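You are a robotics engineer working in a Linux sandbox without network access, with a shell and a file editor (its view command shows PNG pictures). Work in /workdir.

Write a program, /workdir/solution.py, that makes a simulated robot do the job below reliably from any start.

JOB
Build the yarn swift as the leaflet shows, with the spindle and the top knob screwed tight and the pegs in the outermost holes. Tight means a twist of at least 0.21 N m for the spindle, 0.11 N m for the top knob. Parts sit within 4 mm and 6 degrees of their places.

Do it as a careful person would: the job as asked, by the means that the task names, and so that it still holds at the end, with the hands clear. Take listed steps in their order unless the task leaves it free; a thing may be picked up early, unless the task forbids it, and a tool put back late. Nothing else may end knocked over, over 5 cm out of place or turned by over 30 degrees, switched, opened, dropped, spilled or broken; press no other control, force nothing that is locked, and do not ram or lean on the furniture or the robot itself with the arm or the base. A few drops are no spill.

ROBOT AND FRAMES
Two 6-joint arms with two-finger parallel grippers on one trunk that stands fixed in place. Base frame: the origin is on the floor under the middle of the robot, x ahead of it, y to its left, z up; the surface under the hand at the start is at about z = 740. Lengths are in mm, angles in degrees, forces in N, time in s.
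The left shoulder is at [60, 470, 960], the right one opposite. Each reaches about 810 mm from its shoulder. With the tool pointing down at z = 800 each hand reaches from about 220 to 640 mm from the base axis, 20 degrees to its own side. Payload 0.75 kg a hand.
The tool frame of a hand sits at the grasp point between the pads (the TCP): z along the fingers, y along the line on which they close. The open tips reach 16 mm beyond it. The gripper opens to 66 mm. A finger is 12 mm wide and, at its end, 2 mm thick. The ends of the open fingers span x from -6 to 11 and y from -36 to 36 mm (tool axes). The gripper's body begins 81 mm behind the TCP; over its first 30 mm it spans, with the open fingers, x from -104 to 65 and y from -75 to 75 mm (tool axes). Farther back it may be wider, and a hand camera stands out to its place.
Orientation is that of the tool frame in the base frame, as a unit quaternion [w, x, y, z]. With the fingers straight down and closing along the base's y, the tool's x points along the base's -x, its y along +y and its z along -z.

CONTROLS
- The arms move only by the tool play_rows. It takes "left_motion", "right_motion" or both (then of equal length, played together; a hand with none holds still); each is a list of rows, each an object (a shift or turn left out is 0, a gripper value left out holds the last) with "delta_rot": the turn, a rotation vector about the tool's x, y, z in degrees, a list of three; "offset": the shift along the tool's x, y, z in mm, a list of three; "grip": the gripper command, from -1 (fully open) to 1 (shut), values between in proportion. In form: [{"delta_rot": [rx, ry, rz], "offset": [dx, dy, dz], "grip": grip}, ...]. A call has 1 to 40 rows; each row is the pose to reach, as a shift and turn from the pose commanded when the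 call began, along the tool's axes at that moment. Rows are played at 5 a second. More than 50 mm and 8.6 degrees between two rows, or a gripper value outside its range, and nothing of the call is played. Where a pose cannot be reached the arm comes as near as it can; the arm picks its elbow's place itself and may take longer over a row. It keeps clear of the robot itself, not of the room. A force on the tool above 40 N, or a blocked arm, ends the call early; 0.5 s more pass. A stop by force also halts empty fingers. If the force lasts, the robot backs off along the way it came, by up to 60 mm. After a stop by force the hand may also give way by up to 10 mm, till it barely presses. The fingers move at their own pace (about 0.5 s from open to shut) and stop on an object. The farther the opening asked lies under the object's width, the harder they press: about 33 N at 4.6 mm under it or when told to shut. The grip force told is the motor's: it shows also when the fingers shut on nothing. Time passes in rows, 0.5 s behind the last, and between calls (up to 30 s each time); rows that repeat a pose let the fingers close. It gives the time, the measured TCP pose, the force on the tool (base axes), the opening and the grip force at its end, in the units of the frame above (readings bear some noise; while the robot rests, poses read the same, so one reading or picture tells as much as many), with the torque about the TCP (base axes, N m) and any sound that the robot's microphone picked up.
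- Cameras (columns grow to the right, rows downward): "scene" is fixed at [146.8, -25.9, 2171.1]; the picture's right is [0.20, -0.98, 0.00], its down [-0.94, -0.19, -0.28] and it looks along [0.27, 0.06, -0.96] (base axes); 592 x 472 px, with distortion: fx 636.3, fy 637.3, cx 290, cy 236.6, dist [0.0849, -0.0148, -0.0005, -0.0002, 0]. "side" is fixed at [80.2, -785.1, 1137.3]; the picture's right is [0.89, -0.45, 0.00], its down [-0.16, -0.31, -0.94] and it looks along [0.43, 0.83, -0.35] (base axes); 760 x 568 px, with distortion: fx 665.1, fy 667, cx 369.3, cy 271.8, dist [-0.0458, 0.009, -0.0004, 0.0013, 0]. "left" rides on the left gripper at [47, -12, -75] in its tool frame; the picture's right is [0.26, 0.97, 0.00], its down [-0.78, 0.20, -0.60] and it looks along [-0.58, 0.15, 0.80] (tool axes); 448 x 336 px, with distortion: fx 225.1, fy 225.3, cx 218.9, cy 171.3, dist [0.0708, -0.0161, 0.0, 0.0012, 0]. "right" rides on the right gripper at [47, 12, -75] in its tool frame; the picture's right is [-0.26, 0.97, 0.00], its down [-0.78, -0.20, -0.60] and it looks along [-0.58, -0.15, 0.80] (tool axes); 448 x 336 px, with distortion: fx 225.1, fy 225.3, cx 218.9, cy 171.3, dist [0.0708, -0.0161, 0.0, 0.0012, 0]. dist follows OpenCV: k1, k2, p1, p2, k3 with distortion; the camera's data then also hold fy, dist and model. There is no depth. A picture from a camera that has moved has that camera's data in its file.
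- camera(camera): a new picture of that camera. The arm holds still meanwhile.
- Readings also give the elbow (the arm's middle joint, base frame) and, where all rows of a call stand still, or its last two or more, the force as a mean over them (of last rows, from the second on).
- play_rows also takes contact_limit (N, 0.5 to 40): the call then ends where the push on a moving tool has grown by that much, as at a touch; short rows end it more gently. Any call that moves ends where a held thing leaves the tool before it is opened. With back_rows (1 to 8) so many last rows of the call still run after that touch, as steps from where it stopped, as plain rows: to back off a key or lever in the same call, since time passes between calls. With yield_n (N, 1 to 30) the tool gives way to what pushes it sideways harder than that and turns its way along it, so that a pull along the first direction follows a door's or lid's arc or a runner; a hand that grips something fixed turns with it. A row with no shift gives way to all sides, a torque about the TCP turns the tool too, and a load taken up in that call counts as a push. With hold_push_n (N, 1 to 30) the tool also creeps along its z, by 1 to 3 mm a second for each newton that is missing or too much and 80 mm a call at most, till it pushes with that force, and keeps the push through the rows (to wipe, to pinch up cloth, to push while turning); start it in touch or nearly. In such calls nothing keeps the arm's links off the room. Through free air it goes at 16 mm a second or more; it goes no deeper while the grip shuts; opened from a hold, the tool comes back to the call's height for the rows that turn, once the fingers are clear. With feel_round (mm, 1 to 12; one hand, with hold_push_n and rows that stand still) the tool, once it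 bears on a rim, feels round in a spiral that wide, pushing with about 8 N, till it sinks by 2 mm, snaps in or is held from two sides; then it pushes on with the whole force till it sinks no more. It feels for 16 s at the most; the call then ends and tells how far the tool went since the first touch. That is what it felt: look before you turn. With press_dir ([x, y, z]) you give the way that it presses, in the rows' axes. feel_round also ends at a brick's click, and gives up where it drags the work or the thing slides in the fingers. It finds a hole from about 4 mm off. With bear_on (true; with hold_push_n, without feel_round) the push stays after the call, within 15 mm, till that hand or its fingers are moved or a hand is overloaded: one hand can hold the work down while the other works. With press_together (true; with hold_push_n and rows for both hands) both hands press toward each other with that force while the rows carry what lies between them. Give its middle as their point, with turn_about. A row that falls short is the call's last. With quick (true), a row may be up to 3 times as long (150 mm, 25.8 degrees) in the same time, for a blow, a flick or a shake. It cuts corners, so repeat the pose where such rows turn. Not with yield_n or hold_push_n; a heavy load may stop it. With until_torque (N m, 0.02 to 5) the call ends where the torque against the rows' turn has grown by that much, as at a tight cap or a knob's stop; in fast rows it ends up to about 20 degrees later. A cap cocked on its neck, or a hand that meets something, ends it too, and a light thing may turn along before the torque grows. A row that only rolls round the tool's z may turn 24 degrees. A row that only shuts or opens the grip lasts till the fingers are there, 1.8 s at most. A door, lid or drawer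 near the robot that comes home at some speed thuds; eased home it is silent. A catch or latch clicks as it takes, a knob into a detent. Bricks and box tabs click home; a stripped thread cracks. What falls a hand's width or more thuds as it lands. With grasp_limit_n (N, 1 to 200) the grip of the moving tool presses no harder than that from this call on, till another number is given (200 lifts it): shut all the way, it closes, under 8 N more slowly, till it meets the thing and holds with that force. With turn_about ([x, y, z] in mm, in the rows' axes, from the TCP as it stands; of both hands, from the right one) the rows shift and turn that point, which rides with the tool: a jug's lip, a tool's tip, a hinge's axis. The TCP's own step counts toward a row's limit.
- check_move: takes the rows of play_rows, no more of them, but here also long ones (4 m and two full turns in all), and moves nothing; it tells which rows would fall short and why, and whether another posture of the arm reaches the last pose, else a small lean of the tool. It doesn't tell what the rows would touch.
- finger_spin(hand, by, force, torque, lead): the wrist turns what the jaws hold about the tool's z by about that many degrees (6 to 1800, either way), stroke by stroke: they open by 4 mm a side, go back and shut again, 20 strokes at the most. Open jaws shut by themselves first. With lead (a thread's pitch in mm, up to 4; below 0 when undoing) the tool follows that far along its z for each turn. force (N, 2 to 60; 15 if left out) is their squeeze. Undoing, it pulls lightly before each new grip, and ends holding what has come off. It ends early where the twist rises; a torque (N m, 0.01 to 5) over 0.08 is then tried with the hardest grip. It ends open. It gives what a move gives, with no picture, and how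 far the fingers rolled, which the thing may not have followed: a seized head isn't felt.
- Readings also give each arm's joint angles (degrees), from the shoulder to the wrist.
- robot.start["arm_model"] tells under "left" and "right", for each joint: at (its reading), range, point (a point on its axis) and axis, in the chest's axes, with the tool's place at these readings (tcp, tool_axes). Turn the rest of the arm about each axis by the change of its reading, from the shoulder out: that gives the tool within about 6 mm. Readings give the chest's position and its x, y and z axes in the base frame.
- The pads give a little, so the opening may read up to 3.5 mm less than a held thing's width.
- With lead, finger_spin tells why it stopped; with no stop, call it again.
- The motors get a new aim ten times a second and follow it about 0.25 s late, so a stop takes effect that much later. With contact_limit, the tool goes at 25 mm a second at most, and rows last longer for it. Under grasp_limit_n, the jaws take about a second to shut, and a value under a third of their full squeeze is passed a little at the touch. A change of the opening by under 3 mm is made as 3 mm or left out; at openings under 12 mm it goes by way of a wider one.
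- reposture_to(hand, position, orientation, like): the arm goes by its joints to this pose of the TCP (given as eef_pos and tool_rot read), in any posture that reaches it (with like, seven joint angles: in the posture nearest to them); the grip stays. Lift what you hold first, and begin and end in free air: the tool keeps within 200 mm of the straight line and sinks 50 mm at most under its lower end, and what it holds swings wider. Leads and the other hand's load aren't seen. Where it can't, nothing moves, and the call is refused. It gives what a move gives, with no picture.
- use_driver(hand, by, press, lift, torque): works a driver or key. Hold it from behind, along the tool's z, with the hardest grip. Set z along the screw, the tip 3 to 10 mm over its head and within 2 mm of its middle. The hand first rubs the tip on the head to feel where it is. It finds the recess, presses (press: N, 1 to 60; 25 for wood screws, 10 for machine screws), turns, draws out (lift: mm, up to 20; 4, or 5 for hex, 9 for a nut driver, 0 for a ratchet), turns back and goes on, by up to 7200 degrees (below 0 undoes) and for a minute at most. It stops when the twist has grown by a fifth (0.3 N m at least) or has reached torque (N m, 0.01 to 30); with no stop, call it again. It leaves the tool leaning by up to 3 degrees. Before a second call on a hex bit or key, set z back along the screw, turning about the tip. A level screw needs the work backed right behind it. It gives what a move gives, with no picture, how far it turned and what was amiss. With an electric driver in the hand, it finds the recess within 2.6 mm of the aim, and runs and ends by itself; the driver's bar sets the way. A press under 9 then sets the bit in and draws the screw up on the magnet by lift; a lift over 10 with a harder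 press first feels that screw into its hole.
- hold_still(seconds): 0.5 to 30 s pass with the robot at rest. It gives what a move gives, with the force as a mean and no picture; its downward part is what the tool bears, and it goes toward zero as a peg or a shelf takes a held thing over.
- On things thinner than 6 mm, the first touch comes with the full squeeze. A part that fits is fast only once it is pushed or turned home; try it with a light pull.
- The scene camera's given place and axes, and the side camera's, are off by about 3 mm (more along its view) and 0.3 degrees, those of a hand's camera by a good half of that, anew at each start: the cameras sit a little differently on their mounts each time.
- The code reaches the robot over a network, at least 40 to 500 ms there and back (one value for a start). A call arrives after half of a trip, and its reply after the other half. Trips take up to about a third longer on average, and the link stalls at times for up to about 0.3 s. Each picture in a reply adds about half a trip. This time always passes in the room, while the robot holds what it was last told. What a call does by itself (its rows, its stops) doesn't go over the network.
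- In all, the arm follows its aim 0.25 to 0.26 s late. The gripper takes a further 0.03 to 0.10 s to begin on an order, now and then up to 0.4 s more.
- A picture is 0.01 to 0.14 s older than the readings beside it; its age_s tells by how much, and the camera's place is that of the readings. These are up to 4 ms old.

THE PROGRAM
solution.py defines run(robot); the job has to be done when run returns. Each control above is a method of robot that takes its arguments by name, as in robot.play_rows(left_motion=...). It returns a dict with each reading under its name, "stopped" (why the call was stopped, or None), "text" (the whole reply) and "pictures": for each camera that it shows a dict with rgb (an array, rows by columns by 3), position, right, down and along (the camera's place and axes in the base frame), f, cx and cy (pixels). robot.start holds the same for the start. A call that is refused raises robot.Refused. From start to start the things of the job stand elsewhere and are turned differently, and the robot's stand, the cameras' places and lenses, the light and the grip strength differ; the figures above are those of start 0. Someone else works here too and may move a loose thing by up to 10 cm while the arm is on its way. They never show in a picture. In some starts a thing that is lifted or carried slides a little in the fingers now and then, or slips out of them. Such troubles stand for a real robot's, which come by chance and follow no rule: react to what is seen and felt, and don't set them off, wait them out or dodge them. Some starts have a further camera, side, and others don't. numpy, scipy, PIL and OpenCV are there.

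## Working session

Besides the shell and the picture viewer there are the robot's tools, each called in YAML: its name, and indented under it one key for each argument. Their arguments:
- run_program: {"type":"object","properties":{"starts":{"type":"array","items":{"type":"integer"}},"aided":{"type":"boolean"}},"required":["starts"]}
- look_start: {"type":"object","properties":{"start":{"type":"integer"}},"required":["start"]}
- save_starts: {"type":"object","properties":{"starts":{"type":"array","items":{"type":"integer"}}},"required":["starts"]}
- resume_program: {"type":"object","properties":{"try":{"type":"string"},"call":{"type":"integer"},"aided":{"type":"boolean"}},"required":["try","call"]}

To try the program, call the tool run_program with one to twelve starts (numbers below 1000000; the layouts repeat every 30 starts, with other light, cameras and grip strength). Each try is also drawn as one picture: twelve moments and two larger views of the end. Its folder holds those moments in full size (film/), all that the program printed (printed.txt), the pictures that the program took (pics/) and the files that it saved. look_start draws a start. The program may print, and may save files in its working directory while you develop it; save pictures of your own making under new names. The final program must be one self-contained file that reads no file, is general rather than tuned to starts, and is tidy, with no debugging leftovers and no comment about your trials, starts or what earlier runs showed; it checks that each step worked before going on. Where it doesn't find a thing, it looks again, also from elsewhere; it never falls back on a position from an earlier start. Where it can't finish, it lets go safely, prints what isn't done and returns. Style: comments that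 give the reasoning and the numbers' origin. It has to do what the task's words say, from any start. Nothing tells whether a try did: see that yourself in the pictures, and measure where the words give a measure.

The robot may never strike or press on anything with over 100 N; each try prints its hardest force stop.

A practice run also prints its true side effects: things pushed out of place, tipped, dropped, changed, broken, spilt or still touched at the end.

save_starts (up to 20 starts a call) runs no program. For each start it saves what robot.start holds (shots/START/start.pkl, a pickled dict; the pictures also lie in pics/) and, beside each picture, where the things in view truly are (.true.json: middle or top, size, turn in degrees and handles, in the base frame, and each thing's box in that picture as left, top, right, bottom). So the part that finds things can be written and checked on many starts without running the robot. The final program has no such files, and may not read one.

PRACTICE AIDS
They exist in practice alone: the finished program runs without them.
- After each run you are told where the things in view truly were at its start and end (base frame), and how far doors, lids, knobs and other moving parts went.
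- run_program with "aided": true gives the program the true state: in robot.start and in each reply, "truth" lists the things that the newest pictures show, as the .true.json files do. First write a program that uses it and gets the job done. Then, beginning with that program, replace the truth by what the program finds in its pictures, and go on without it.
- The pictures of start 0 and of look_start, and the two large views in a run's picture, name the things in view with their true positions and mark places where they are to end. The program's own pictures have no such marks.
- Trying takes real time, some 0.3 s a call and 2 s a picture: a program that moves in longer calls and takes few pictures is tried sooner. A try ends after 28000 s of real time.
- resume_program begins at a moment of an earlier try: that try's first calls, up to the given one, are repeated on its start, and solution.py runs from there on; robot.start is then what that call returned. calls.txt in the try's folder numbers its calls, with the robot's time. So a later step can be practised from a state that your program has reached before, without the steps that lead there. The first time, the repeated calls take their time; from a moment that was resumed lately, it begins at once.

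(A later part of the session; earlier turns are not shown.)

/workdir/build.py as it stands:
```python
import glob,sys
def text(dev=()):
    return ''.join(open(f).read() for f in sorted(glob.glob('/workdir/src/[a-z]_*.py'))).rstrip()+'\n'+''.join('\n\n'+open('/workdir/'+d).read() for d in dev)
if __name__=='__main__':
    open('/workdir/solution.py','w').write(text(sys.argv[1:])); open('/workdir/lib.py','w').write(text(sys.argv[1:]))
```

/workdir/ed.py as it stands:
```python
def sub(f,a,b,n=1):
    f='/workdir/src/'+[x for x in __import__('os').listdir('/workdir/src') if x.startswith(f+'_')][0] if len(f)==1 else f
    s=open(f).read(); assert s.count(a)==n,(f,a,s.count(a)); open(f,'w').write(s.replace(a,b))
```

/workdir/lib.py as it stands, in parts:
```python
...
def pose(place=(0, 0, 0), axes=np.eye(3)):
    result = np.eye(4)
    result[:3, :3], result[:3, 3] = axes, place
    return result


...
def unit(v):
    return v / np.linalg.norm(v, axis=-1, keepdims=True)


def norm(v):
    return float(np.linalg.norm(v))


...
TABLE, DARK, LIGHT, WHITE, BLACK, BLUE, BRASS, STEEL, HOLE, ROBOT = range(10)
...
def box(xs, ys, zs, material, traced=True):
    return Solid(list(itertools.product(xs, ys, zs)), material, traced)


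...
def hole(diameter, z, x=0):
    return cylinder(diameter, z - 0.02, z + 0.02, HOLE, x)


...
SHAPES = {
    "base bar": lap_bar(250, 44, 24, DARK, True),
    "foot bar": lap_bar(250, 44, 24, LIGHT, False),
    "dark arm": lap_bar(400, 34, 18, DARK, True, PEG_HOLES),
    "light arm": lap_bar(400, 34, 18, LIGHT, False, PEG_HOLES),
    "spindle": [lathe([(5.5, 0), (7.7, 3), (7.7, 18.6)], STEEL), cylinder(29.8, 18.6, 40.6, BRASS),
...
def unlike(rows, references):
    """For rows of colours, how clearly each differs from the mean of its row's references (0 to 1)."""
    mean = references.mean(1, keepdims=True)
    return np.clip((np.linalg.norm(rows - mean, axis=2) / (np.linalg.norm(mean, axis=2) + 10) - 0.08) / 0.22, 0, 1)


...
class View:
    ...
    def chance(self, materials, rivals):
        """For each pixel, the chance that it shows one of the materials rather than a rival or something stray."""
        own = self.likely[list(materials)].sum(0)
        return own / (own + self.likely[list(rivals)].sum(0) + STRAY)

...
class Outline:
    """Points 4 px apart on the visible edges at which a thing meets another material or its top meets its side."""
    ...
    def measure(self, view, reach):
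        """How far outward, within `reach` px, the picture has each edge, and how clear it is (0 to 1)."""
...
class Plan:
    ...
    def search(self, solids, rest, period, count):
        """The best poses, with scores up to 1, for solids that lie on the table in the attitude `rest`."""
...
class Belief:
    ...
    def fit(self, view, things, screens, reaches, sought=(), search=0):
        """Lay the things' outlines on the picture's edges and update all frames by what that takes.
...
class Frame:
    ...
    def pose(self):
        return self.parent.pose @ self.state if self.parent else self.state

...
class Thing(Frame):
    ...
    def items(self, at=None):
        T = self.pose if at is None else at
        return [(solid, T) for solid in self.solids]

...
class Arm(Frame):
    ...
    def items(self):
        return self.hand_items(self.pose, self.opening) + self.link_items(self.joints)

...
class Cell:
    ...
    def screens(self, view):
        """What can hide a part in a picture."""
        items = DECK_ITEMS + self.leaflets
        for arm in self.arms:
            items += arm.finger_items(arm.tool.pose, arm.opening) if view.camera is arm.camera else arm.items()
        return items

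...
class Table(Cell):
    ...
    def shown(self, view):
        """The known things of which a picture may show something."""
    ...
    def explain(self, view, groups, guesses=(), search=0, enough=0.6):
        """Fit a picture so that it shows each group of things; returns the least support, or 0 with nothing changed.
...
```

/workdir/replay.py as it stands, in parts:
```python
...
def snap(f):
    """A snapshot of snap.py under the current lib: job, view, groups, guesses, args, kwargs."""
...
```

View /workdir/v/a.png

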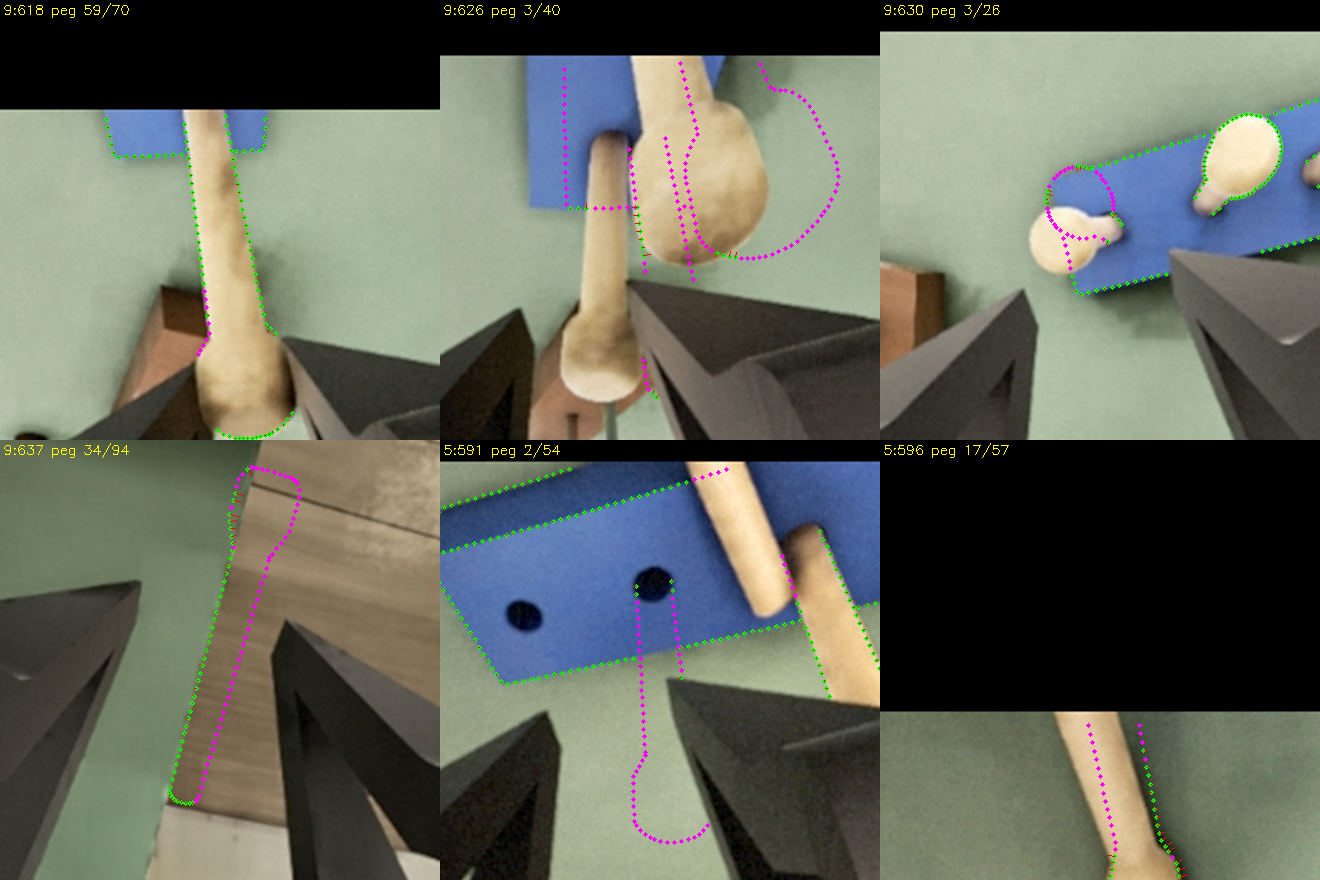

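```bash
cd /workdir && cp -r src src_ctx6 && python3 - <<'EOF'
from ed import sub
sub('a','''PEG_HOLES = (115, 148, 181)
''','''PEG_HOLES = (115, 148, 181)
BLOCK_PEGS = (-72, -24, 24, 72)      # where the pegs stand along their block, 8 mm above the table
''')
sub('a','''BARS = ("base bar", "foot bar", "dark arm", "light arm")
BLOCK_PEGS = (-72, -24, 24, 72)      # where the pegs stand along their block, 8 mm above the table
''','''BARS = ("base bar", "foot bar", "dark arm", "light arm")
''')
sub('a','''[box((-95, 95), (-28, 28), (0, 30), BLUE)],''','''[box((-95, 95), (-28, 28), (0, 30), BLUE)] + [hole(13.5, 30, x) for x in BLOCK_PEGS],''')
sub('a','''SHAPES["knob"][1].ripple = 0.5       # its head is fluted''','''SHAPES["knob"][1].ripple = SHAPES["spindle"][1].ripple = 0.5       # their grips are fluted''')
sub('b','''            # A side in shade loses its colour.
            shades = {DARK, BLACK} if flank and rival not in (DARK, BLACK, HOLE) and material != BLACK else set()
''','''            # A side in shade loses its colour; so does a polished face that glares.
            shades = {DARK, BLACK} if flank and rival not in (DARK, BLACK, HOLE) and material != BLACK else set()
            if (material == BRASS and rival in (TABLE, DARK, BLUE)) or (material, rival, flank) == (DARK, TABLE, False):
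                shades |= {LIGHT, WHITE}
''')
sub('b','''        holes, faces = self.inner == HOLE, self.crease | (self.outer == HOLE)
        chance[holes] = unlike(colour[holes], colour[holes, -4:])
        chance[faces] *= 1 - unlike(colour[faces], colour[faces, 2 * reach - 4:2 * reach])
''','''        holes, before_holes = self.inner == HOLE, self.outer == HOLE
        chance[holes] = unlike(colour[holes], colour[holes, -4:])
        chance[before_holes] *= 1 - unlike(colour[before_holes], colour[before_holes, :4])
        chance[self.crease] *= 1 - unlike(colour[self.crease], colour[self.crease, 2 * reach - 4:2 * reach])
''')
EOF
python3 build.py dev_log.py
cat > t32.py <<'EOF'
"""Residuals (mm) of peg shank, tip, block holes and arm holes after each fit."""
import replay,lib,numpy as np,sys,glob,collections
from lib import *
lib.SHOW=lambda *a:None; lib.LOG=lambda *a:None
R=collections.defaultdict(list)
for f in sorted(glob.glob('snaps/03[12]*/*peg*.pkl')):
    job,view,groups,guesses,a,k=replay.snap(f)
    if not job.explain(view,groups,guesses,*a,**k): continue
    things=job.shown(view); o=Outline(view,things,job.screens(view)); e,w=o.measure(view,3)
    mm=e/np.linalg.norm(o.lever[:,:3],axis=1)
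    for i,t in enumerate(things):
        k=(o.owner==i)&(w>.6)&(np.linalg.norm(o.lever[:,:3],axis=1)>0.9)
        if t.kind=='peg':
            side=np.abs(unit(o.lever[:,:3])@t.pose[:3,2])<0.08
            for m in (TABLE,BLUE,DARK,HOLE):
                kk=k&side&(o.outer==m)
                if kk.sum()>3: R['shank vs %d'%m].append(np.median(mm[kk]))
        elif t.kind in ('peg block','dark arm','light arm'):
            for m,n in ((o.inner==HOLE,'hole'),((o.inner!=HOLE)&(o.outer==TABLE)&~o.flank,'top')):
                if (k&m).sum()>5: R[t.kind+' '+n].append(np.median(mm[k&m]))
for k,v in R.items(): print(k,len(v),np.percentile(v,[15,50,85]).round(2))
EOF
python3 t32.py; grep -ah '\] find .* True' runs/03[12]*/log.txt | python3 -c "
import sys,re,collections
R=collections.defaultdict(list)
for l in sys.stdin:
    k=re.search(r'find (.*) True',l)[1]; c=[(float(a),float(b)) for a,b in re.findall(r'\(([\d.]+), ([\d.]+), array',l)]
    R[k].append(max(c,key=lambda x:x[0]*x[1]))
for k,v in R.items(): print(k,sorted(v,key=lambda x:x[1])[:5])"
```

```text
peg block hole 76 [0.01 0.15 0.61]
peg block top 94 [-0.07  0.02  0.1 ]
dark arm hole 62 [-0.17 -0.1  -0.02]
shank vs 0 164 [0.07 0.13 0.2 ]
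shank vs 5 131 [0.11 0.17 0.23]
shank vs 1 55 [-0.    0.07  0.2 ]
light arm top 39 [0.04 0.11 0.24]
dark arm top 64 [-0.13 -0.02  0.05]
light arm hole 53 [-0.6  -0.24 -0.08]
shank vs 8 14 [0.09 0.12 0.18]
peg block [(0.76, 0.81), (0.63, 0.83), (0.73, 0.84), (0.64, 0.85), (0.63, 0.87)]
spindle block [(0.93, 0.97), (0.84, 0.97), (0.96, 0.98), (0.96, 0.99), (0.98, 1.0)]
light arm [(0.84, 0.78), (0.8, 0.81), (0.84, 0.83), (0.77, 0.91), (0.84, 0.92)]
dark arm [(0.81, 0.56), (0.89, 0.8), (0.92, 0.89), (0.92, 0.92), (0.91, 0.94)]
foot bar [(0.77, 0.74), (0.79, 0.87), (0.79, 0.88), (0.92, 0.9), (0.92, 0.91)]
base bar [(0.95, 0.82), (0.95, 0.84), (0.94, 0.86), (0.94, 0.87), (0.97, 0.95)]
spindle [(0.57, 0.48), (0.42, 0.57), (0.58, 0.66), (0.55, 0.7), (0.55, 0.7)]
washer [(0.74, 0.69), (0.59, 0.69), (0.57, 0.69), (0.71, 0.69), (0.75, 0.7)]
spacer [(0.82, 0.68), (0.82, 0.7), (0.85, 0.71), (0.88, 0.72), (0.91, 0.72)]
knob [(0.54, 0.54), (0.54, 0.54), (0.54, 0.54), (0.54, 0.58), (0.86, 0.89)]
peg [(0.61, 0.37), (0.53, 0.47), (0.53, 0.47), (0.53, 0.47), (0.53, 0.48)]
```

```bash
cd /workdir && wc -l src/* && cat src/i_fits.py
```

```text
   208 src/a_geometry.py
   305 src/b_vision.py
   158 src/c_world.py
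   187 src/d_arm.py
   168 src/e_cell.py
   265 src/f_survey.py
   190 src/g_grips.py
   222 src/h_hands.py
   256 src/i_fits.py
   240 src/j_job.py
  2199 total
# ---------------------------------------------------------------- fitting and screwing

# The fingers that hold the light arm by its middle meet the dark one when it has 8 mm to go. A peg is
# loose in its hole, and a push at the arm's end would tip the swift: it too is let go before its seat.
LAST_DROP = {"light arm": 9, "peg": 3}
PEG_DEPTH = 16
STROKE = 150                           # the wrist's turn to either side; its range is 175


class Fitter(Hands):
    """Putting parts into and onto one another."""

    def jolt(self, slide=1.5):
        """The swift has been touched: it may have slid on the table, and its arms may have turned."""
        self.base.doubt([slide, slide, 0, 0, 0, 2])
        for bar in (self.dark, self.part["light arm"]):
            if bar.seated:                 # the notches leave each arm 2.7 degrees of play on the other
                bar.doubt([0.3, 0.3, 0, 0.15, 0.15, 2])

    def watch(self, arm, thing):
        """Measure a part that sits on the swift, and the swift."""
        cross = self.upper_cross()
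        self.jolt()
        if not self.explain(self.view(arm.side), [cross, [thing]], self.turned(cross[0], 42, 7), 8):
            raise Trouble("the %s is not seen on the swift" % thing.kind)

    def align(self, arm):
        cross = self.upper_cross()
        self.check_load(arm, cross, guesses=self.turned(cross[0], 8, 4))

    def after_push(self, arm, parent, seat):
        """How far the held part is from its seat, measured anew: a push may shift it in the jaws and drag the swift."""
        for motion, size in zip(self.slips(arm), (1, 1, 3)):
            arm.held.loosen(size * motion, BITE)
        self.jolt(4)
        cross, along = self.upper_cross(), self.miss(arm, parent.pose @ seat) * [1, 1, 0]
        dragged = {self.base: pose(along) @ self.base.state}
        self.check_load(arm, cross, guesses=[dragged, *self.turned(cross[0], 12, 4)], search=14)
        LOG("pushed", self.miss(arm, parent.pose @ seat))
        return self.miss(arm, parent.pose @ seat)

    def insert(self, arm, parent, seat, entry):
        """Lower the held part onto its seat, which it first touches from `entry` mm above."""
        thing = arm.held

        def lower(height, step, free=True):
            self.glide(arm, self.carry(arm, parent.pose @ seat, height), step, free=free)
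            LOG("lower", height, self.miss(arm, parent.pose @ seat))
            return self.miss(arm, parent.pose @ seat)[2]

        self.travel(arm, self.carry(arm, parent.pose @ seat, entry + 28))
        self.align(arm)
        height = lower(entry + 12, 8)
        self.align(arm)
        # Only ever downward: a joint that reverses stands still within its friction for several mm.
        for hover in (7, 4, 2):
            height = lower(min(entry + hover, height - 1), 2)
        if thing.kind == "peg":
            # A push on an arm's end would tip the swift, so a peg is not felt in: it goes in or is lifted again.
            caught = lower(entry - 7, 2, False) > entry - 3 or lower(0, 2, False) > 6
            self.jolt()
            if caught or self.peg_depth(arm, parent, seat) < PEG_DEPTH / 2:
                thing.loosen(2 * self.slips(arm)[2], BITE)
                raise Trouble("the peg has caught on the rim of its hole")
            return
        # It may catch at its first touch and, on the rod, at the shoulder 10 mm below the tip. Each stage
        # asks for 7 mm more than that, which presses a part that has caught with some 3 N.
        end = LAST_DROP.get(thing.kind, 0)
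        for stage in sorted({max(end - 3, entry - 7), max(end - 3, entry - 17), end - 3}, reverse=True):
            for feel in (True, True, False):
                height = lower(min(stage, height), 2 if stage > entry - 20 else 5, False)
                if height < max(stage + 4, end + min(3, entry / 2)):
                    break
                if feel:
                    self.play(arm, [arm.command] * 3, hold_push_n=8, feel_round=4, press_dir=(-arm.pose[2, :3]).tolist())
                    arm.resync()
                    LOG("felt", self.miss(arm, parent.pose @ seat))
                *aside, height = self.after_push(arm, parent, seat)
                if not feel or norm(aside) > 4:
                    raise Trouble("the %s does not go into its place" % thing.kind)
        *aside, height = self.after_push(arm, parent, seat)
        if norm(aside) > 3 or height > end + 4:
            raise Trouble("the %s has missed its place" % thing.kind)

    def peg_depth(self, arm, bar, seat):
        """How deep the held peg is in its hole. One that has missed presses the arm's end down, by 4 degrees."""
        view, saved = self.view(arm.side), self.belief.save()
        bar.doubt([0, 0, 0, 2, 2, 0])
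        dipped = {bar: bar.state @ pose(axes=rot([0, 4 * np.sign(seat[0, 3]), 0]))}
        seen = self.explain(view, [self.upper_cross()], [dipped], enough=1)
        depth = PEG_DEPTH - self.miss(arm, bar.pose @ seat)[2]
        LOG("peg depth", seen, depth)
        self.belief.restore(saved)
        return depth if seen else 0

    def draw_off(self, arm):
        """Lift the held part straight up till it is clear of the swift."""
        rise = TABLE_Z + ROD_TOP + 15 - Bodies(arm.held.items()).low[:, 2].min()
        if rise > 5 and norm((arm.held.place - self.base.place)[:2]) < 230:
            self.withdraw(arm, raised(arm.pose, rise))

    def mount(self, goal, parent, entry):
        """Fetch a part, put it on its seat, let go and see that it sits there."""
        thing = goal.thing
        before = parent.pose
        arm, turned = self.fetch(goal)
        seat = inverse(before) @ raised(turned, -LAST_DROP.get(thing.kind, 0))
        for tries_left in (2, 1, 0):
            try:
                self.insert(arm, parent, seat, entry)
                break
            except Trouble as trouble:
                LOG("RETRY", trouble)
                if not tries_left or not self.between_jaws(arm):
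                    raise
                self.draw_off(arm)
        if thing.kind == "knob":               # it only perches on the rod till its thread has taken
            self.stroke(arm, 3)
        self.press(arm, 0)
        thing.seat = seat
        self.release(arm, parent, parent.pose @ seat, np.zeros(6))
        if not self.sits(arm, thing):
            raise Trouble("the %s does not sit in its place" % thing.kind)

    def sits(self, arm, thing):
        """Look at a part that was let go on its seat: it sits if it is within the job's 4 mm and 6 degrees."""
        thing.forget([0.5, 0.5, 3, 1.5, 1.5, 2 if thing.kind in BARS else 0])
        self.watch(arm, thing)
        off = inverse(thing.seat) @ thing.state
        LOG("seated", thing.kind, off[:3, 3], rotvec(off[:3, :3]))
        # A screw may be farther down its thread; till it is tight, the spindle leans by up to 7 degrees.
        shift = np.r_[off[:2, 3], max(0, off[2, 3])]
        thing.seated = norm(shift) < 4 and tilt(off) < (9 if thing.kind in ("spindle", "knob") else 6)
        return thing.seated

    def recheck(self, thing):
        """Whether a part that was let go on the swift sits there after all, as seen from up to three places."""
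        arm = min(self.arms, key=lambda a: norm((thing.place - a.shoulder)[:2]))
        self.park(self.other(arm))
        top = np.r_[thing.place[:2], max(TABLE_Z + ROD_TOP, Bodies(thing.items()).high[:, 2].max())]
        for turn in (0, 70, -70):
            aims = (backed(tool_pose(top, heading(top - arm.shoulder) + turn, lean), 45) for lean in (0, 15, 30))
            with contextlib.suppress(Trouble, StopIteration):
                self.travel(arm, next(aim for aim in aims if arm.reach(aim) is not None), FULL_OPENING)
                return self.sits(arm, thing)
        self.lose(thing)
        raise Trouble("the %s is not on the swift" % thing.kind)

    def swing(self, angle):
        """Turn the swift's arms, holding the upper one beside the spindle."""
        bar = self.upper_cross()[-1]
        stance, options = Stance(self, bar, bar.pose, most_lean=30), []
        steps = np.linspace(0, angle, int(abs(angle) / 4) + 2)
        for (key, cost), T in itertools.product(stance.bounds.items(), stance.copies):
            arm, grip = key[0], stance.grip(key)
            path = [arm.reach(backed(T @ spin(a) @ grip.tool, back), 2)
                    for a in np.linspace(0, angle, 10) for back in (0, 45)]
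            level = abs(grip.tool[2, 1]) < 0.01
            if level and all(q is not None for q in path) and np.abs(np.diff(path, axis=0)).max() < 60:
                options.append((cost + stance.strain(arm, T @ grip.tool, grip.opening), arm, T, grip))
        cost, arm, turned, grip = min(options, key=first, default=(np.inf,) * 4)
        if cost == np.inf:
            raise Trouble("no hand can turn the swift's arms")
        self.reach_for(arm, bar, turned, grip)
        self.shut_on(arm, bar, grip)
        start, tool = bar.pose, inverse(bar.pose) @ arm.pose
        path = [arm.reach(start @ spin(a) @ tool) for a in steps[1:]]
        path = list(itertools.takewhile(lambda q: q is not None, path))
        reply = self.follow(arm, path or [arm.joints], free=False)
        self.dark.state = self.dark.state @ spin(heading((inverse(start) @ arm.pose @ inverse(tool))[:, 0]))
        self.expect_free(reply)
        self.set_jaws(arm, grip.opening)
        self.withdraw(arm, backed(arm.pose, 45))
        self.watch(arm, bar)

    def over_axis(self, arm, thing, height, wrist):
        """Joint readings with the wrist's axis on an upright part's, `height` above its grip."""
        place = apply(thing.pose, [0, 0, BITES[thing.kind][0][1]]) + UP * (height + TIP_Z - 8)
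        q = arm.reach(tool_pose(place, heading(place - arm.shoulder)))
        if q is None:
            raise Trouble("the %s hand does not reach over the %s" % (arm.side, thing.kind))
        return np.r_[q[:5], wrist]

    def twist(self, arm, reply):
        """The clockwise torque on what the hand holds: the reading less the wrist's friction, as read in a free roll."""
        return -np.dot(reply[arm.side + "_torque"], arm.pose[:3, 2]) - 0.09

    def stroke(self, arm, push):
        """Bear down and roll the wrist clockwise to its end; true if the thread stops it sooner or grows stiff."""
        q = arm.pressing(arm.joints, push)
        self.press(arm, push)
        angles = np.linspace(q[5], arm.sense * STROKE, int(abs(arm.sense * STROKE - q[5]) / 8) + 2)[1:]
        reply = self.follow(arm, [np.r_[q[:5], a] for a in angles], free=False, until_torque=0.12)
        LOG("rolled", arm.joints[5], self.twist(arm, reply), reply[arm.side + "_contact_force"])
        if reply["stopped"] and "torque" not in reply["stopped"]:
            self.expect_free(reply)
        return bool(reply["stopped"]) or self.twist(arm, reply) > 0.12

    def tighten(self, arm, torque, push):
        """Turn on in steps of 1.5 degrees (0.05 N m on a seated thread); true once the thread bears a torque.

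        The readings scatter by 0.04 N m: two in a row must be well over it or, where the jaws begin to
        slip, most of the last six just over it.
        """
        q, readings = arm.pressing(arm.joints, push), []
        while abs(q[5]) < JOINT_HIGH[5] and len(readings) < 24:
            q[5] += arm.sense * 1.5
            reply = self.follow(arm, [q] * 5, free=False)
            self.expect_free(reply)
            readings.append(self.twist(arm, reply))
            LOG("tighten", readings[-1], arm.joints[5], q[5], arm.opening, reply[arm.side + "_contact_force"])
            if len(readings) > 1 and min(readings[-2:]) > torque + 0.07:
                return True
        return len(readings) > 5 and np.median(readings[-6:]) > torque + 0.02

    def follow_screw(self, arm, thing):
        """Measure how far down its thread a part is. It counts as seated only while it is seen."""
        thing.doubt([0, 0, 1.5, 0.5, 0.5, 0])
        thing.seated = False
        self.watch(arm, thing)
        thing.seated = True

    def screw(self, thing, seat, torque, push):
        """Run a part down its thread to a height over the base and tighten it, a stroke of the wrist at a time.

        The hand bears down as it turns, so that the table's friction holds the swift against the twist.
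        """
        arm = min(self.arms, key=lambda a: norm((thing.place - a.shoulder)[:2]))
        start, opening = -arm.sense * STROKE, BITES[thing.kind][0][2] + 11
        self.park(self.other(arm))
        # The spindle's rod stands 76 mm above its grip.
        self.travel(arm, arm.truth(self.over_axis(arm, thing, 100 if thing.kind == "spindle" else 45, start))[0], opening)
        for height in (30,) + (0,) * 16:
            self.follow_screw(arm, thing)
            aim = arm.truth(self.over_axis(arm, thing, height, start))[0]
            LOG("stroke", thing.state[2, 3], tilt(thing.state), aim[:3, 3] - arm.place, self.base.place, heading(self.base.pose[:, 0]))
            if apart(aim, arm.pose)[0] > 1.5:
                self.glide(arm, aim, 8, None if height else 1.2)
            if height:
                continue
            self.shut_on(arm, thing, Grip(None, BITES[thing.kind][0][2], opening, 0, False))
            snug = self.stroke(arm, push / 2)
            tight = snug and self.tighten(arm, torque, push)
            self.press(arm, 0)
            self.set_jaws(arm, opening)
            if tight:
                self.follow_screw(arm, thing)
                LOG("tight at", thing.state[2, 3])
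                if thing.state[2, 3] > seat + 2:
                    raise Trouble("the %s binds before its seat" % thing.kind)
                thing.tight = True
                return self.withdraw(arm, raised(arm.pose, 100 if thing.kind == "spindle" else 45))
            self.expect_free(self.follow(arm, arm.rows([arm.joints, self.over_axis(arm, thing, 0, start)], 1.0)))
        raise Trouble("the %s does not come tight" % thing.kind)
```

```bash
cd /workdir && cat src/h_hands.py
```

```text
# ---------------------------------------------------------------- taking up and setting down

class Hands(Table):
    """Taking parts up and setting them down."""
    reserved = []                          # the floor that the swift needs

    def spots(self, thing, near, besides):
        """Free resting poses for a part, the roomiest of those near a place first, and no two much alike."""
        floor = Floor(self, self.standing([thing]) + self.reserved + list(besides))
        places = np.array([(x, y, TABLE_Z) for x in np.arange(self.low[0], self.high[0], 15)
                           for y in np.arange(self.low[1], self.high[1], 15)])
        rest, period = ATTITUDES[thing.kind][0]
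        yaws = np.arange(0, period, 15 if thing.kind in BARS else 30)
        room = np.array([floor.room(places, footprint(thing.items(spin(yaw) @ rest))) for yaw in yaws])
        cost = (1 - np.minimum(room, 45) / 45) ** 2 + np.linalg.norm((places - near)[:, :2], axis=1) / 400
        cost[room < 15] = np.inf
        while cost.min() < np.inf:
            k, i = np.unravel_index(cost.argmin(), cost.shape)
            yield cost[k, i], pose(places[i]) @ spin(yaws[k]) @ rest
            cost[k, np.linalg.norm(places - places[i], axis=1) < 50] = np.inf

    def relay(self, start, goal, limit=np.inf, besides=()):
        """The best stance on the table by way of which a part gets to its goal, if it costs under `limit`."""
        best, near = (limit, None), (start.at[:3, 3] + goal.at[:3, 3]) / 2
        for n, (cost, at) in enumerate(self.spots(start.thing, near, besides)):
            if cost >= best[0] or n > (60 if best[1] or limit < np.inf else 400):
                break
            stance = Stance(self, start.thing, at, besides=besides)
            cost += goal.link(stance, best[0] - cost)[0]
            if cost < best[0]:
                best = min(best, (cost + start.link(stance, best[0] - cost)[0], stance), key=first)
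        return best[1]

    def sight(self, arm, thing):
        """Measure a resting part from where the hand is."""
        guesses = []
        if thing.parent:
            thing.root.doubt([2, 2, 0, 0, 0, 1])
        else:
            thing.lay(thing.pose, 5)
            if thing.kind in ("spindle", "peg"):       # from far, one end is easily taken for the other
                middle = apply(thing.pose, [0, 0, 29.6]) if thing.kind == "spindle" else thing.centre
                guesses = [{thing: nudge(thing.pose, np.r_[0, 0, 0, UP * 180], middle)}]
        before = thing.centre
        view = self.view(arm.side)
        if self.explain(view, [[thing]], guesses, 16, 0.75) < 0.55:
            if not thing.seated:
                with_block = thing.parent is self.part["peg block"] and thing.parent.support < 0.5
                self.lose(thing.parent if with_block else thing)
                if not with_block:             # it may have toppled, which a picture from far does not show well
                    self.find_near(view, thing, 25)
            raise Trouble("the %s is not as it was" % thing.kind)
        LOG("sight", thing.kind, thing.centre - before)

    def tell_apart(self):
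        """From far the spacer and the knob are both black discs: see which of them fits one in a close picture."""
        spacer, knob = self.part["spacer"], self.part["knob"]
        stance = min((Stance(self, thing, thing.pose) for thing in (spacer, knob)), key=Stance.ease)
        key = stance.link(stance)[1]
        if not key:
            raise Trouble("no hand reaches the spacer or the knob")
        self.park(self.other(key[0]))
        self.travel(key[0], backed(stance.hold(key)[1] @ stance.grip(key).tool, 50), FULL_OPENING)
        view, saved = self.view(key[0].side), self.belief.save()
        far = (knob if stance.thing is spacer else spacer).pose
        # The spacer's smooth rim and its bore are the stricter test: on the knob, under half of them fit.
        for here, there in ((spacer, knob), (knob, spacer)):
            here.lay(stance.at, 5)
            there.lay(far, 5)
            if self.explain(view, [[here]], search=16) > 0.62:
                return
            self.belief.restore(saved)
        self.tried[stance.thing, key[0], id(stance.grip(key))] += 3
        raise Trouble("the spacer and the knob are not told apart")

    def set_jaws(self, arm, opening):
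        self.expect_free(self.call("play_rows", **{arm.side + "_motion": [{"grip": grip_for(opening)}]}))

    def between_jaws(self, arm):
        """Whether the opening fits the grip: the pads give by up to 3.5 mm, and a bar held aslant is wider."""
        return -4.5 < arm.opening - arm.grip.width < (7 if arm.grip.rough else 2)

    def shut_on(self, arm, thing, grip):
        arm.grip = grip
        self.set_jaws(arm, 0)
        LOG("shut", thing.kind, arm.opening, grip.width)
        if not self.between_jaws(arm):
            raise Trouble("the %s is not between the jaws" % thing.kind)

    def clasp(self, arm, thing, grip):
        """Shut the jaws on a part, which centres it and, unless it jams aslant, squares it with the pads."""
        self.shut_on(arm, thing, grip)
        held = inverse(arm.pose) @ thing.pose
        if not grip.rough or arm.opening < grip.width + 1:
            across = held[:3, 1] if thing.kind in BARS else unit(np.cross(held[:3, 2], np.cross([0, 1, 0], held[:3, 2])))
            held = nudge(held, np.r_[0, 0, 0, np.degrees(np.cross(across, [0, np.sign(across[1]), 0]))], BITE)
            held[1, 3] = 0
        arm.origin = thing.parent, thing.state
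        arm.tool.attach(arm, arm.pose, np.zeros(6))
        thing.attach(arm.tool, arm.pose @ held, np.array([0.5, 0.5, 0.5, 1, 0.5, 1]) * (1 + 3 * grip.rough))
        arm.held, thing.seated = thing, False
        arm.lag_cov[1:3, 0, 0] += 0.3 ** 2
        # One picture tells no depth; but while the part still rests, its height is known and the rest follows.
        _, along, pivot = self.slips(arm)
        thing.loosen(1.5 * along, BITE)
        thing.loosen(pivot * (thing.reach > 30), BITE)
        self.explain(self.view(arm.side), [[thing]])
        LOG("clasp", apply(thing.state, thing.mid) - apply(held, thing.mid), rotvec(thing.state[:3, :3] @ held[:3, :3].T))

    def slips(self, arm):
        """The motions that the pads leave a held part, in the tool's axes: down, across that, and pivoting."""
        x, _, z = unit(-arm.pose[2, :3] * [1, 0, 1])
        return np.array([[x, 0, z, 0, 0, 0], [z, 0, -x, 0, 0, 0], [0, 0, 0, 0, 1, 0]])

    def check_load(self, arm, *groups, guesses=(), search=0):
        """Measure the held part and what it is to meet. Its weight may slide it down and pivot a long one."""
        thing = arm.held
        if not self.between_jaws(arm):
            raise Trouble("the %s has left the jaws" % thing.kind)
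        down, along, pivot = self.slips(arm)
        thing.doubt([0.2] * 6)
        thing.loosen(2 * down, BITE)
        thing.loosen(1.5 * pivot * (thing.reach > 30), BITE)
        slides = [5 * down, 10 * down, -5 * down] + [angle * pivot for angle in (7, -7, 14, -14, 22, -22)]
        slides += [mm * along for mm in (5, -5, 10, -10)]
        slides = [{thing: nudge(thing.state, slide, BITE)} for slide in slides]
        before = thing.state
        if not self.explain(self.view(arm.side), [*groups, [thing]], [*guesses, *slides], search):
            raise Trouble("the %s or its place is not seen as expected" % thing.kind)
        LOG("in hand", apply(thing.state, thing.mid) - apply(before, thing.mid), rotvec(thing.state[:3, :3] @ before[:3, :3].T))

    def reach_for(self, arm, thing, turned, grip):
        """Bring the open jaws round a part, looking twice on the way in."""
        def aim():
            T = matched(thing, thing.pose, turned)
            if apart(T, turned)[0] > 25 or apart(T, turned)[1] > 15:
                raise Trouble("the %s lies otherwise than was planned for" % thing.kind)
            return T @ grip.tool

        self.tried[thing, arm, id(grip)] += not thing.seated
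        self.park(self.other(arm))
        self.travel(arm, backed(aim(), 60), grip.opening)
        self.sight(arm, thing)
        self.glide(arm, backed(aim(), 25))
        self.sight(arm, thing)
        self.glide(arm, aim(), 8, 1.0)

    def pick(self, stance, key):
        arm, thing, turned = key[0], stance.thing, stance.hold(key)[1]
        self.reach_for(arm, thing, turned, stance.grip(key))
        thing.state = thing.state @ inverse(thing.pose) @ matched(thing, thing.pose, turned)
        self.clasp(arm, thing, stance.grip(key))
        self.glide(arm, raised(arm.pose, stance.rise), 10)
        self.check_load(arm)

    def carry(self, arm, T, height):
        """The tool's pose that has the held part `height` above T."""
        return raised(T, height) @ inverse(arm.held.state)

    def miss(self, arm, T):
        return (arm.pose @ arm.held.state)[:3, 3] - T[:3, 3]

    def release(self, arm, parent, T, sigma):
        thing = arm.held
        self.set_jaws(arm, arm.opening + 9)
        arm.held = None
        thing.attach(parent, T, sigma)
        self.withdraw(arm, backed(arm.pose, 45))

    def set_down(self, arm, goal, parent=None):
        thing = arm.held
        self.travel(arm, self.carry(arm, goal, 40))
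        with contextlib.suppress(Trouble):         # seen or not, it is safest on the table
            self.check_load(arm)
        self.glide(arm, self.carry(arm, goal, 6), 10, 1.5)
        self.glide(arm, self.carry(arm, goal, -2.5), 3, free=False)
        LOG("down", self.miss(arm, goal))
        self.release(arm, parent, goal, [2, 2, 0.05, 0.02, 0.02, 1.5])
        self.sight(arm, thing)

    def put_back(self, arm):
        """Set the held part down where it came from or, if the hand no longer reaches there as it holds it, elsewhere."""
        thing, (parent, state) = arm.held, arm.origin
        origin = parent.pose @ state if parent else state
        spots = itertools.islice(self.spots(thing, arm.place, ()), 200)
        for at in itertools.chain([origin], (at for _, at in spots)):
            stance = Stance(self, thing, at)
            tools = [(T @ inverse(thing.state), T) for T in stance.copies]
            cost, T = min(((stance.slant(tool) + stance.strain(arm, tool, arm.opening + 9), T) for tool, T in tools), key=first)
            if cost < np.inf:
                return self.set_down(arm, T, parent if at is origin else None)
        raise Trouble("there is nowhere to put the %s down" % thing.kind)

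    def resting_stance(self, thing):
        """A part where it is. One that is on the swift has to be lifted off the spindle."""
        on_swift = thing.parent and thing.root is self.base
        return Stance(self, thing, thing.pose, max(40, on_swift and TABLE_Z + ROD_TOP + 15 - thing.place[2] or 0))

    def shift(self, start, stance):
        key = start.link(stance)[1]
        LOG("shift", start.thing.kind, key[0].side, lean(start.hold(key)[1] @ start.grip(key).tool), start.grip(key)[1:], stance.at[:3, 3])
        self.pick(start, key)
        self.set_down(key[0], stance.hold(key)[1])

    def fetch(self, goal):
        """Get a part into a hand, in a grip that suits its goal; returns the arm and the goal as it is then turned."""
        thing = goal.thing
        for _ in range(3):
            start = self.resting_stance(thing)
            cost, key = start.link(goal)
            stance = self.relay(start, goal, cost - 1.5) if start.effort(goal) < cost else None
            LOG("fetch", thing.kind, cost, key and (key[0].side, lean(start.hold(key)[1] @ start.grip(key).tool), start.grip(key)[1:]))
            if stance:
                self.shift(start, stance)
            elif key:
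                self.pick(start, key)
                return key[0], goal.hold(key)[1]
            else:
                break
        raise Trouble("no hand can take the %s to its place" % thing.kind)
```

```bash
cd /workdir && cat src/j_job.py
```

```text
# ---------------------------------------------------------------- the job

# For each part: what it goes on, the height of its seat there, and how far above that it first touches.
# The spindle and the knob come to rest on the start of their threads.
SEATS = {"foot bar": ("base bar", 0, 12), "spindle": ("base bar", 11.5, 12), "spacer": ("base bar", 46, 65),
         "dark arm": ("base bar", 74, 37), "light arm": ("dark arm", 0, 28), "knob": ("base bar", 107.7, 3.3)}
WASHER_SEATS = (("base bar", 66, 45), ("base bar", 92, 19))
# For each thread: the height at which it is home, the twist that the job asks for (N m) and the push that
# keeps the swift from turning along (N).
THREADS = {"spindle": (5.3, 0.21, 14), "knob": (101, 0.11, 9)}
# The floor that the cross needs, with 12 mm to spare, and room for the hand round the spindle.
BASE_FLOOR = [box((-137, 137), (-34, 34), (0, 60), TABLE, False)]
SITE_FLOOR = BASE_FLOOR + [box((-34, 34), (-137, 137), (0, 60), TABLE, False), cylinder(170, 0, 60, TABLE, 0, False)]
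SWEEP = [cylinder(404, 70, 96, TABLE, 0, False), cylinder(384, 70, 200, TABLE, 0, False)]    # of the arms and pegs


class Job(Fitter):
    """The leaflet's steps, and what is done when one goes wrong."""
    surveyed = sorted_out = False

    def loose(self):
        return [t for t in self.known() if not t.parent and not t.seated and t.kind in BITES]

    def site_cost(self, place, fixed):
        """How well the hands reach a swift at a place, and how freely its arms turn there."""
        spare = [np.minimum(q - JOINT_LOW, JOINT_HIGH - q)[:5].min() if q is not None else 0 for arm in self.arms
                 for q in [arm.solve(tool_pose(place + UP * z, heading(place - arm.shoulder))) for z in (40, 170)]]
        spare = np.reshape(spare, (2, 2)).min(1).max()
        if spare < 8:
            return np.inf
        room = Bodies([(solid, pose(place)) for solid in SWEEP]).gap(fixed, 40)
        # A hand reaches 570 mm from its shoulder pointing down, and farther the more it leans.
        lean = min(max(norm((self.part["peg block"].place - arm.shoulder)[:2]),
                       norm((place - arm.shoulder)[:2]) - PEG_HOLES[-1], 570) - 570 for arm in self.arms)
        return max(0, 1 - spare / 25) + 3 * (1 - room / 40) ** 2 + (lean / 70) ** 2 if room > 8 else np.inf

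    def choose_site(self):
        """The pose of the base bar at which the swift is best reached and the fewest parts are in its way."""
        loose = self.loose()
        fixed = self.standing(loose)
        places = np.array([(x, y, TABLE_Z) for x in np.arange(self.low[0], self.high[0], 10)
                           for y in np.arange(self.low[1], self.high[1], 10)])
        bodies = Bodies(fixed)
        cost = np.array([self.site_cost(place, bodies) for place in places])
        places, cost = places[cost < np.inf], cost[cost < np.inf]
        floor, floors = Floor(self, fixed), {t: Floor(self, t.items(), 300) for t in loose if t is not self.base}
        best = (np.inf, None)
        for yaw in range(0, 180 if len(places) else 0, 10):
            outlines = [footprint([(solid, spin(yaw))]) for solid in SITE_FLOOR]
            whole = np.vstack(outlines + [outlines[-1] * share for share in (0.3, 0.65)])
            room = floor.room(places, whole)
            total = cost + np.where(room > 5, np.maximum(0, 1 - room / 30), np.inf)
            for thing, own in floors.items():
                room = own.room(places, outlines[0] if thing.kind == "foot bar" else whole)
                # Moving a part aside costs more the larger it is; a tight fit costs a little.
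                total += (0.8 + thing.reach / 100) * np.where(room < 12, 1, 0.3 * np.maximum(0, 1 - room / 40))
            best = min(best, (total.min(), pose(places[total.argmin()]) @ spin(yaw)), key=first)
        if best[0] == np.inf:
            raise Trouble("there is no room for the swift")
        LOG("site", best[0], best[1][:3, 3], heading(best[1][:, 0]))
        return best[1]

    def hemmed_in(self, thing, site):
        """Whether the finished swift, however its arms are turned, would keep the hands from a part."""
        column = [(cylinder(32, 0, 126, TABLE, 0, False), site)]
        for turn in range(0, 90, 15) if thing in (self.washers[1], self.part["knob"]) else (None,):
            arms = [item for kind, k in (("dark arm", 0), ("light arm", 90)) if turn is not None
                    for item in self.part[kind].items(raised(site, 74) @ spin(turn + k))]
            if Stance(self, thing, thing.pose, besides=column + arms).ease() < 2:
                return False
        return True

    def clear(self, site, floor, but):
        """Move aside the parts that lie on some of the site's floor, or that the swift would hem in."""
        self.reserved = [(solid, site) for solid in SITE_FLOOR]
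        needed, sweep = Bodies([(solid, site) for solid in floor]), [(SWEEP[0], site)]
        for thing in self.loose():
            in_the_way = Bodies(thing.items()).gap(needed, 7) < 7
            if thing is not but and (in_the_way or (thing.reach < 30 and self.hemmed_in(thing, site))):
                start, goal = self.resting_stance(thing), self.goal(thing, raised(site, 130), 0)
                late = thing in (self.washers[1], self.part["knob"])
                stance = (late and self.relay(start, goal, 4 + start.ease(), sweep) or self.relay(start, goal)
                          or self.relay(start, start))
                if stance:
                    self.shift(start, stance)
                elif in_the_way:
                    raise Trouble("there is no room to put the %s aside" % thing.kind)

    def goal(self, thing, at, entry):
        # The knob is given its first turn as it is held, so the hand has to stand straight over it.
        drop = LAST_DROP.get(thing.kind, 0)
        return Stance(self, thing, raised(at, drop), entry + 28 - drop, True, 1 if thing.kind == "knob" else MOST_LEAN)

    def lay_base(self):
        site = self.choose_site()
        self.washers.sort(key=lambda washer: norm(washer.place - site[:3, 3]))     # the nearer one is used first
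        self.clear(site, BASE_FLOOR, self.base)
        self.reserved = []
        self.set_down(*self.fetch(Stance(self, self.base, site)))
        self.base.seated = True

    def seats(self, thing):
        """The seats that a part may take: what each is on, its pose there and the height of the first touch."""
        if thing.kind == "peg":
            holes = [(bar, pose([side * PEG_HOLES[-1], 0, 18 - PEG_DEPTH]), PEG_DEPTH)
                     for bar in self.upper_cross() for side in (-1, 1)]
            return [hole for hole in holes if all(norm(peg.place - (hole[0].pose @ hole[1])[:3, 3]) > 20
                                                  for peg in self.pegs if peg.seated)]
        carrier, height, entry = SEATS.get(thing.kind) or WASHER_SEATS[self.washers.index(thing)]
        turns = range(0, 180, 15) if thing is self.dark else (90 * (thing.kind in BARS),)
        return [(self.part[carrier], raised(spin(turn), height), entry) for turn in turns]

    def best_seat(self, thing, limit):
        """The cost of the seat to which a part is most easily brought, its stance, carrier and entry."""
        start, best = self.resting_stance(thing), (limit, None, None, None)
        # A part that lies under one of the swift's arms can't be lifted.
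        overhead = Bodies([item for bar in self.upper_cross() if bar is not thing for item in bar.items()])
        room = Bodies(thing.items(raised(thing.pose, 74))).gap(overhead, 25) if self.dark.seated and not thing.parent else 25
        for carrier, seat, entry in self.seats(thing) if room > 8 else []:
            goal = self.goal(thing, carrier.pose @ seat, entry)
            # Right over the base bar, the dark arm shows badly.
            price = 1 - room / 25 + (thing is self.dark and abs(seat[0, 0]) > 0.9)
            best = min(best, (price + start.effort(goal, best[0] - price), goal, carrier, entry), key=first)
        return best

    def present(self, thing):
        """Turn the swift's arms if that makes a part easier to take up or to put in."""
        state, options = self.dark.state, []
        for angle in sorted(range(-135, 136, 15), key=abs):
            price, least = bool(angle) + abs(angle) / 300, min(options, key=first, default=(np.inf,))[0]
            if price < least:
                self.dark.state = state @ spin(angle)
                options.append((price + self.best_seat(thing, least - price)[0], angle))
        self.dark.state = state
        cost, angle = min(options, key=first)
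        LOG("present", thing.kind, cost, angle, options[0][0])
        if angle:
            self.swing(angle)

    def put_on(self, thing):
        if thing.root is self.base and self.recheck(thing):
            return
        if thing.kind == "foot bar":
            self.clear(self.base.pose, SITE_FLOOR, thing)
        self.reserved = [(solid, self.base.pose) for solid in SITE_FLOOR]
        if self.dark.seated:
            self.present(thing)
        _, goal, carrier, entry = self.best_seat(thing, np.inf)
        if not goal:
            raise Trouble("no hand can take the %s to its place" % thing.kind)
        self.mount(goal, carrier, entry)

    def to_do(self):
        """The leaflet's steps that are not yet done, in its order: each part, and whether it only needs screwing."""
        part = self.part
        order = [self.base, part["foot bar"], part["spindle"], part["spacer"], self.washers[0],
                 self.dark, part["light arm"], self.washers[1], part["knob"], *self.pegs]
        return [(t, t.seated) for t in order if not t.seated or (t.kind in THREADS and not t.tight)]

    def advance(self):
        """Look the table over and do the first step that is not done."""
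        for arm in self.arms:
            if arm.held:
                self.let_go(arm)
        if not self.surveyed:
            self.survey()
            self.surveyed = True
        self.review()
        for thing in self.things:
            if not thing.known and not thing.parent and thing.kind != "spindle block":
                self.seek(thing)
        if not self.sorted_out:
            self.tell_apart()
            self.sorted_out = True
        for thing, screwing in self.to_do()[:1]:
            SAVE(self, "%s_%d" % (thing.kind.replace(" ", "") + "_screw" * screwing, _DEV["calls"]))  # DEV
            if screwing:
                self.screw(thing, *THREADS[thing.kind])
            elif thing is self.base:
                self.lay_base()
            else:
                self.put_on(thing)

    def let_go(self, arm):
        """Whatever the hand was at: put back what it holds, open it and draw it clear."""
        thing = arm.held
        if thing and not self.between_jaws(arm):
            # It may have fallen back to where it came from; if not, the next look will tell.
            arm.held, (parent, state) = None, arm.origin
            if parent is self.part["peg block"]:
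                thing.attach(parent, parent.pose @ state, [0.4, 0.4, 0.1, 0.5, 0.5, 0])
            else:
                self.lose(thing)
        if arm.held:
            self.draw_off(arm)
            self.put_back(arm)
        elif not arm.parked:
            self.press(arm, 0)
            self.set_jaws(arm, min(FULL_OPENING, max(arm.opening + 8, 30)))
            if arm.place[2] < TABLE_Z + 220:
                self.withdraw(arm, backed(arm.pose, 50 if lean(arm.pose) > 10 else 90))

    def recover(self):
        for arm in self.arms:
            for _ in range(3):
                try:
                    self.let_go(arm)
                    break
                except Trouble as trouble:
                    LOG("RECOVER", trouble)
                    if not arm.held:
                        break

    def work(self):
        """Do the steps; one that goes wrong is begun again after a new look. Returns what stopped the work."""
        failures = collections.Counter()
        while self.to_do():
            step = self.to_do()[0]
            try:
                self.advance()
            except Trouble as trouble:
                LOG("TROUBLE", step[0].kind, trouble)
                self.recover()
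                failures[step] += 1
                if failures[step] == 6:
                    return trouble
        return None


def run(robot):
    job = Job(robot)
    trouble = job.work()
    for arm in job.arms:
        with contextlib.suppress(Trouble):
            job.park(arm)
    if trouble:
        steps = ["%s the %s" % ("tighten" if screwing else "fit", thing.kind) for thing, screwing in job.to_do()]
        print("Stopped because %s. Not done: %s." % (trouble, ", ".join(steps)))
    else:
        print("The swift is built.")
```

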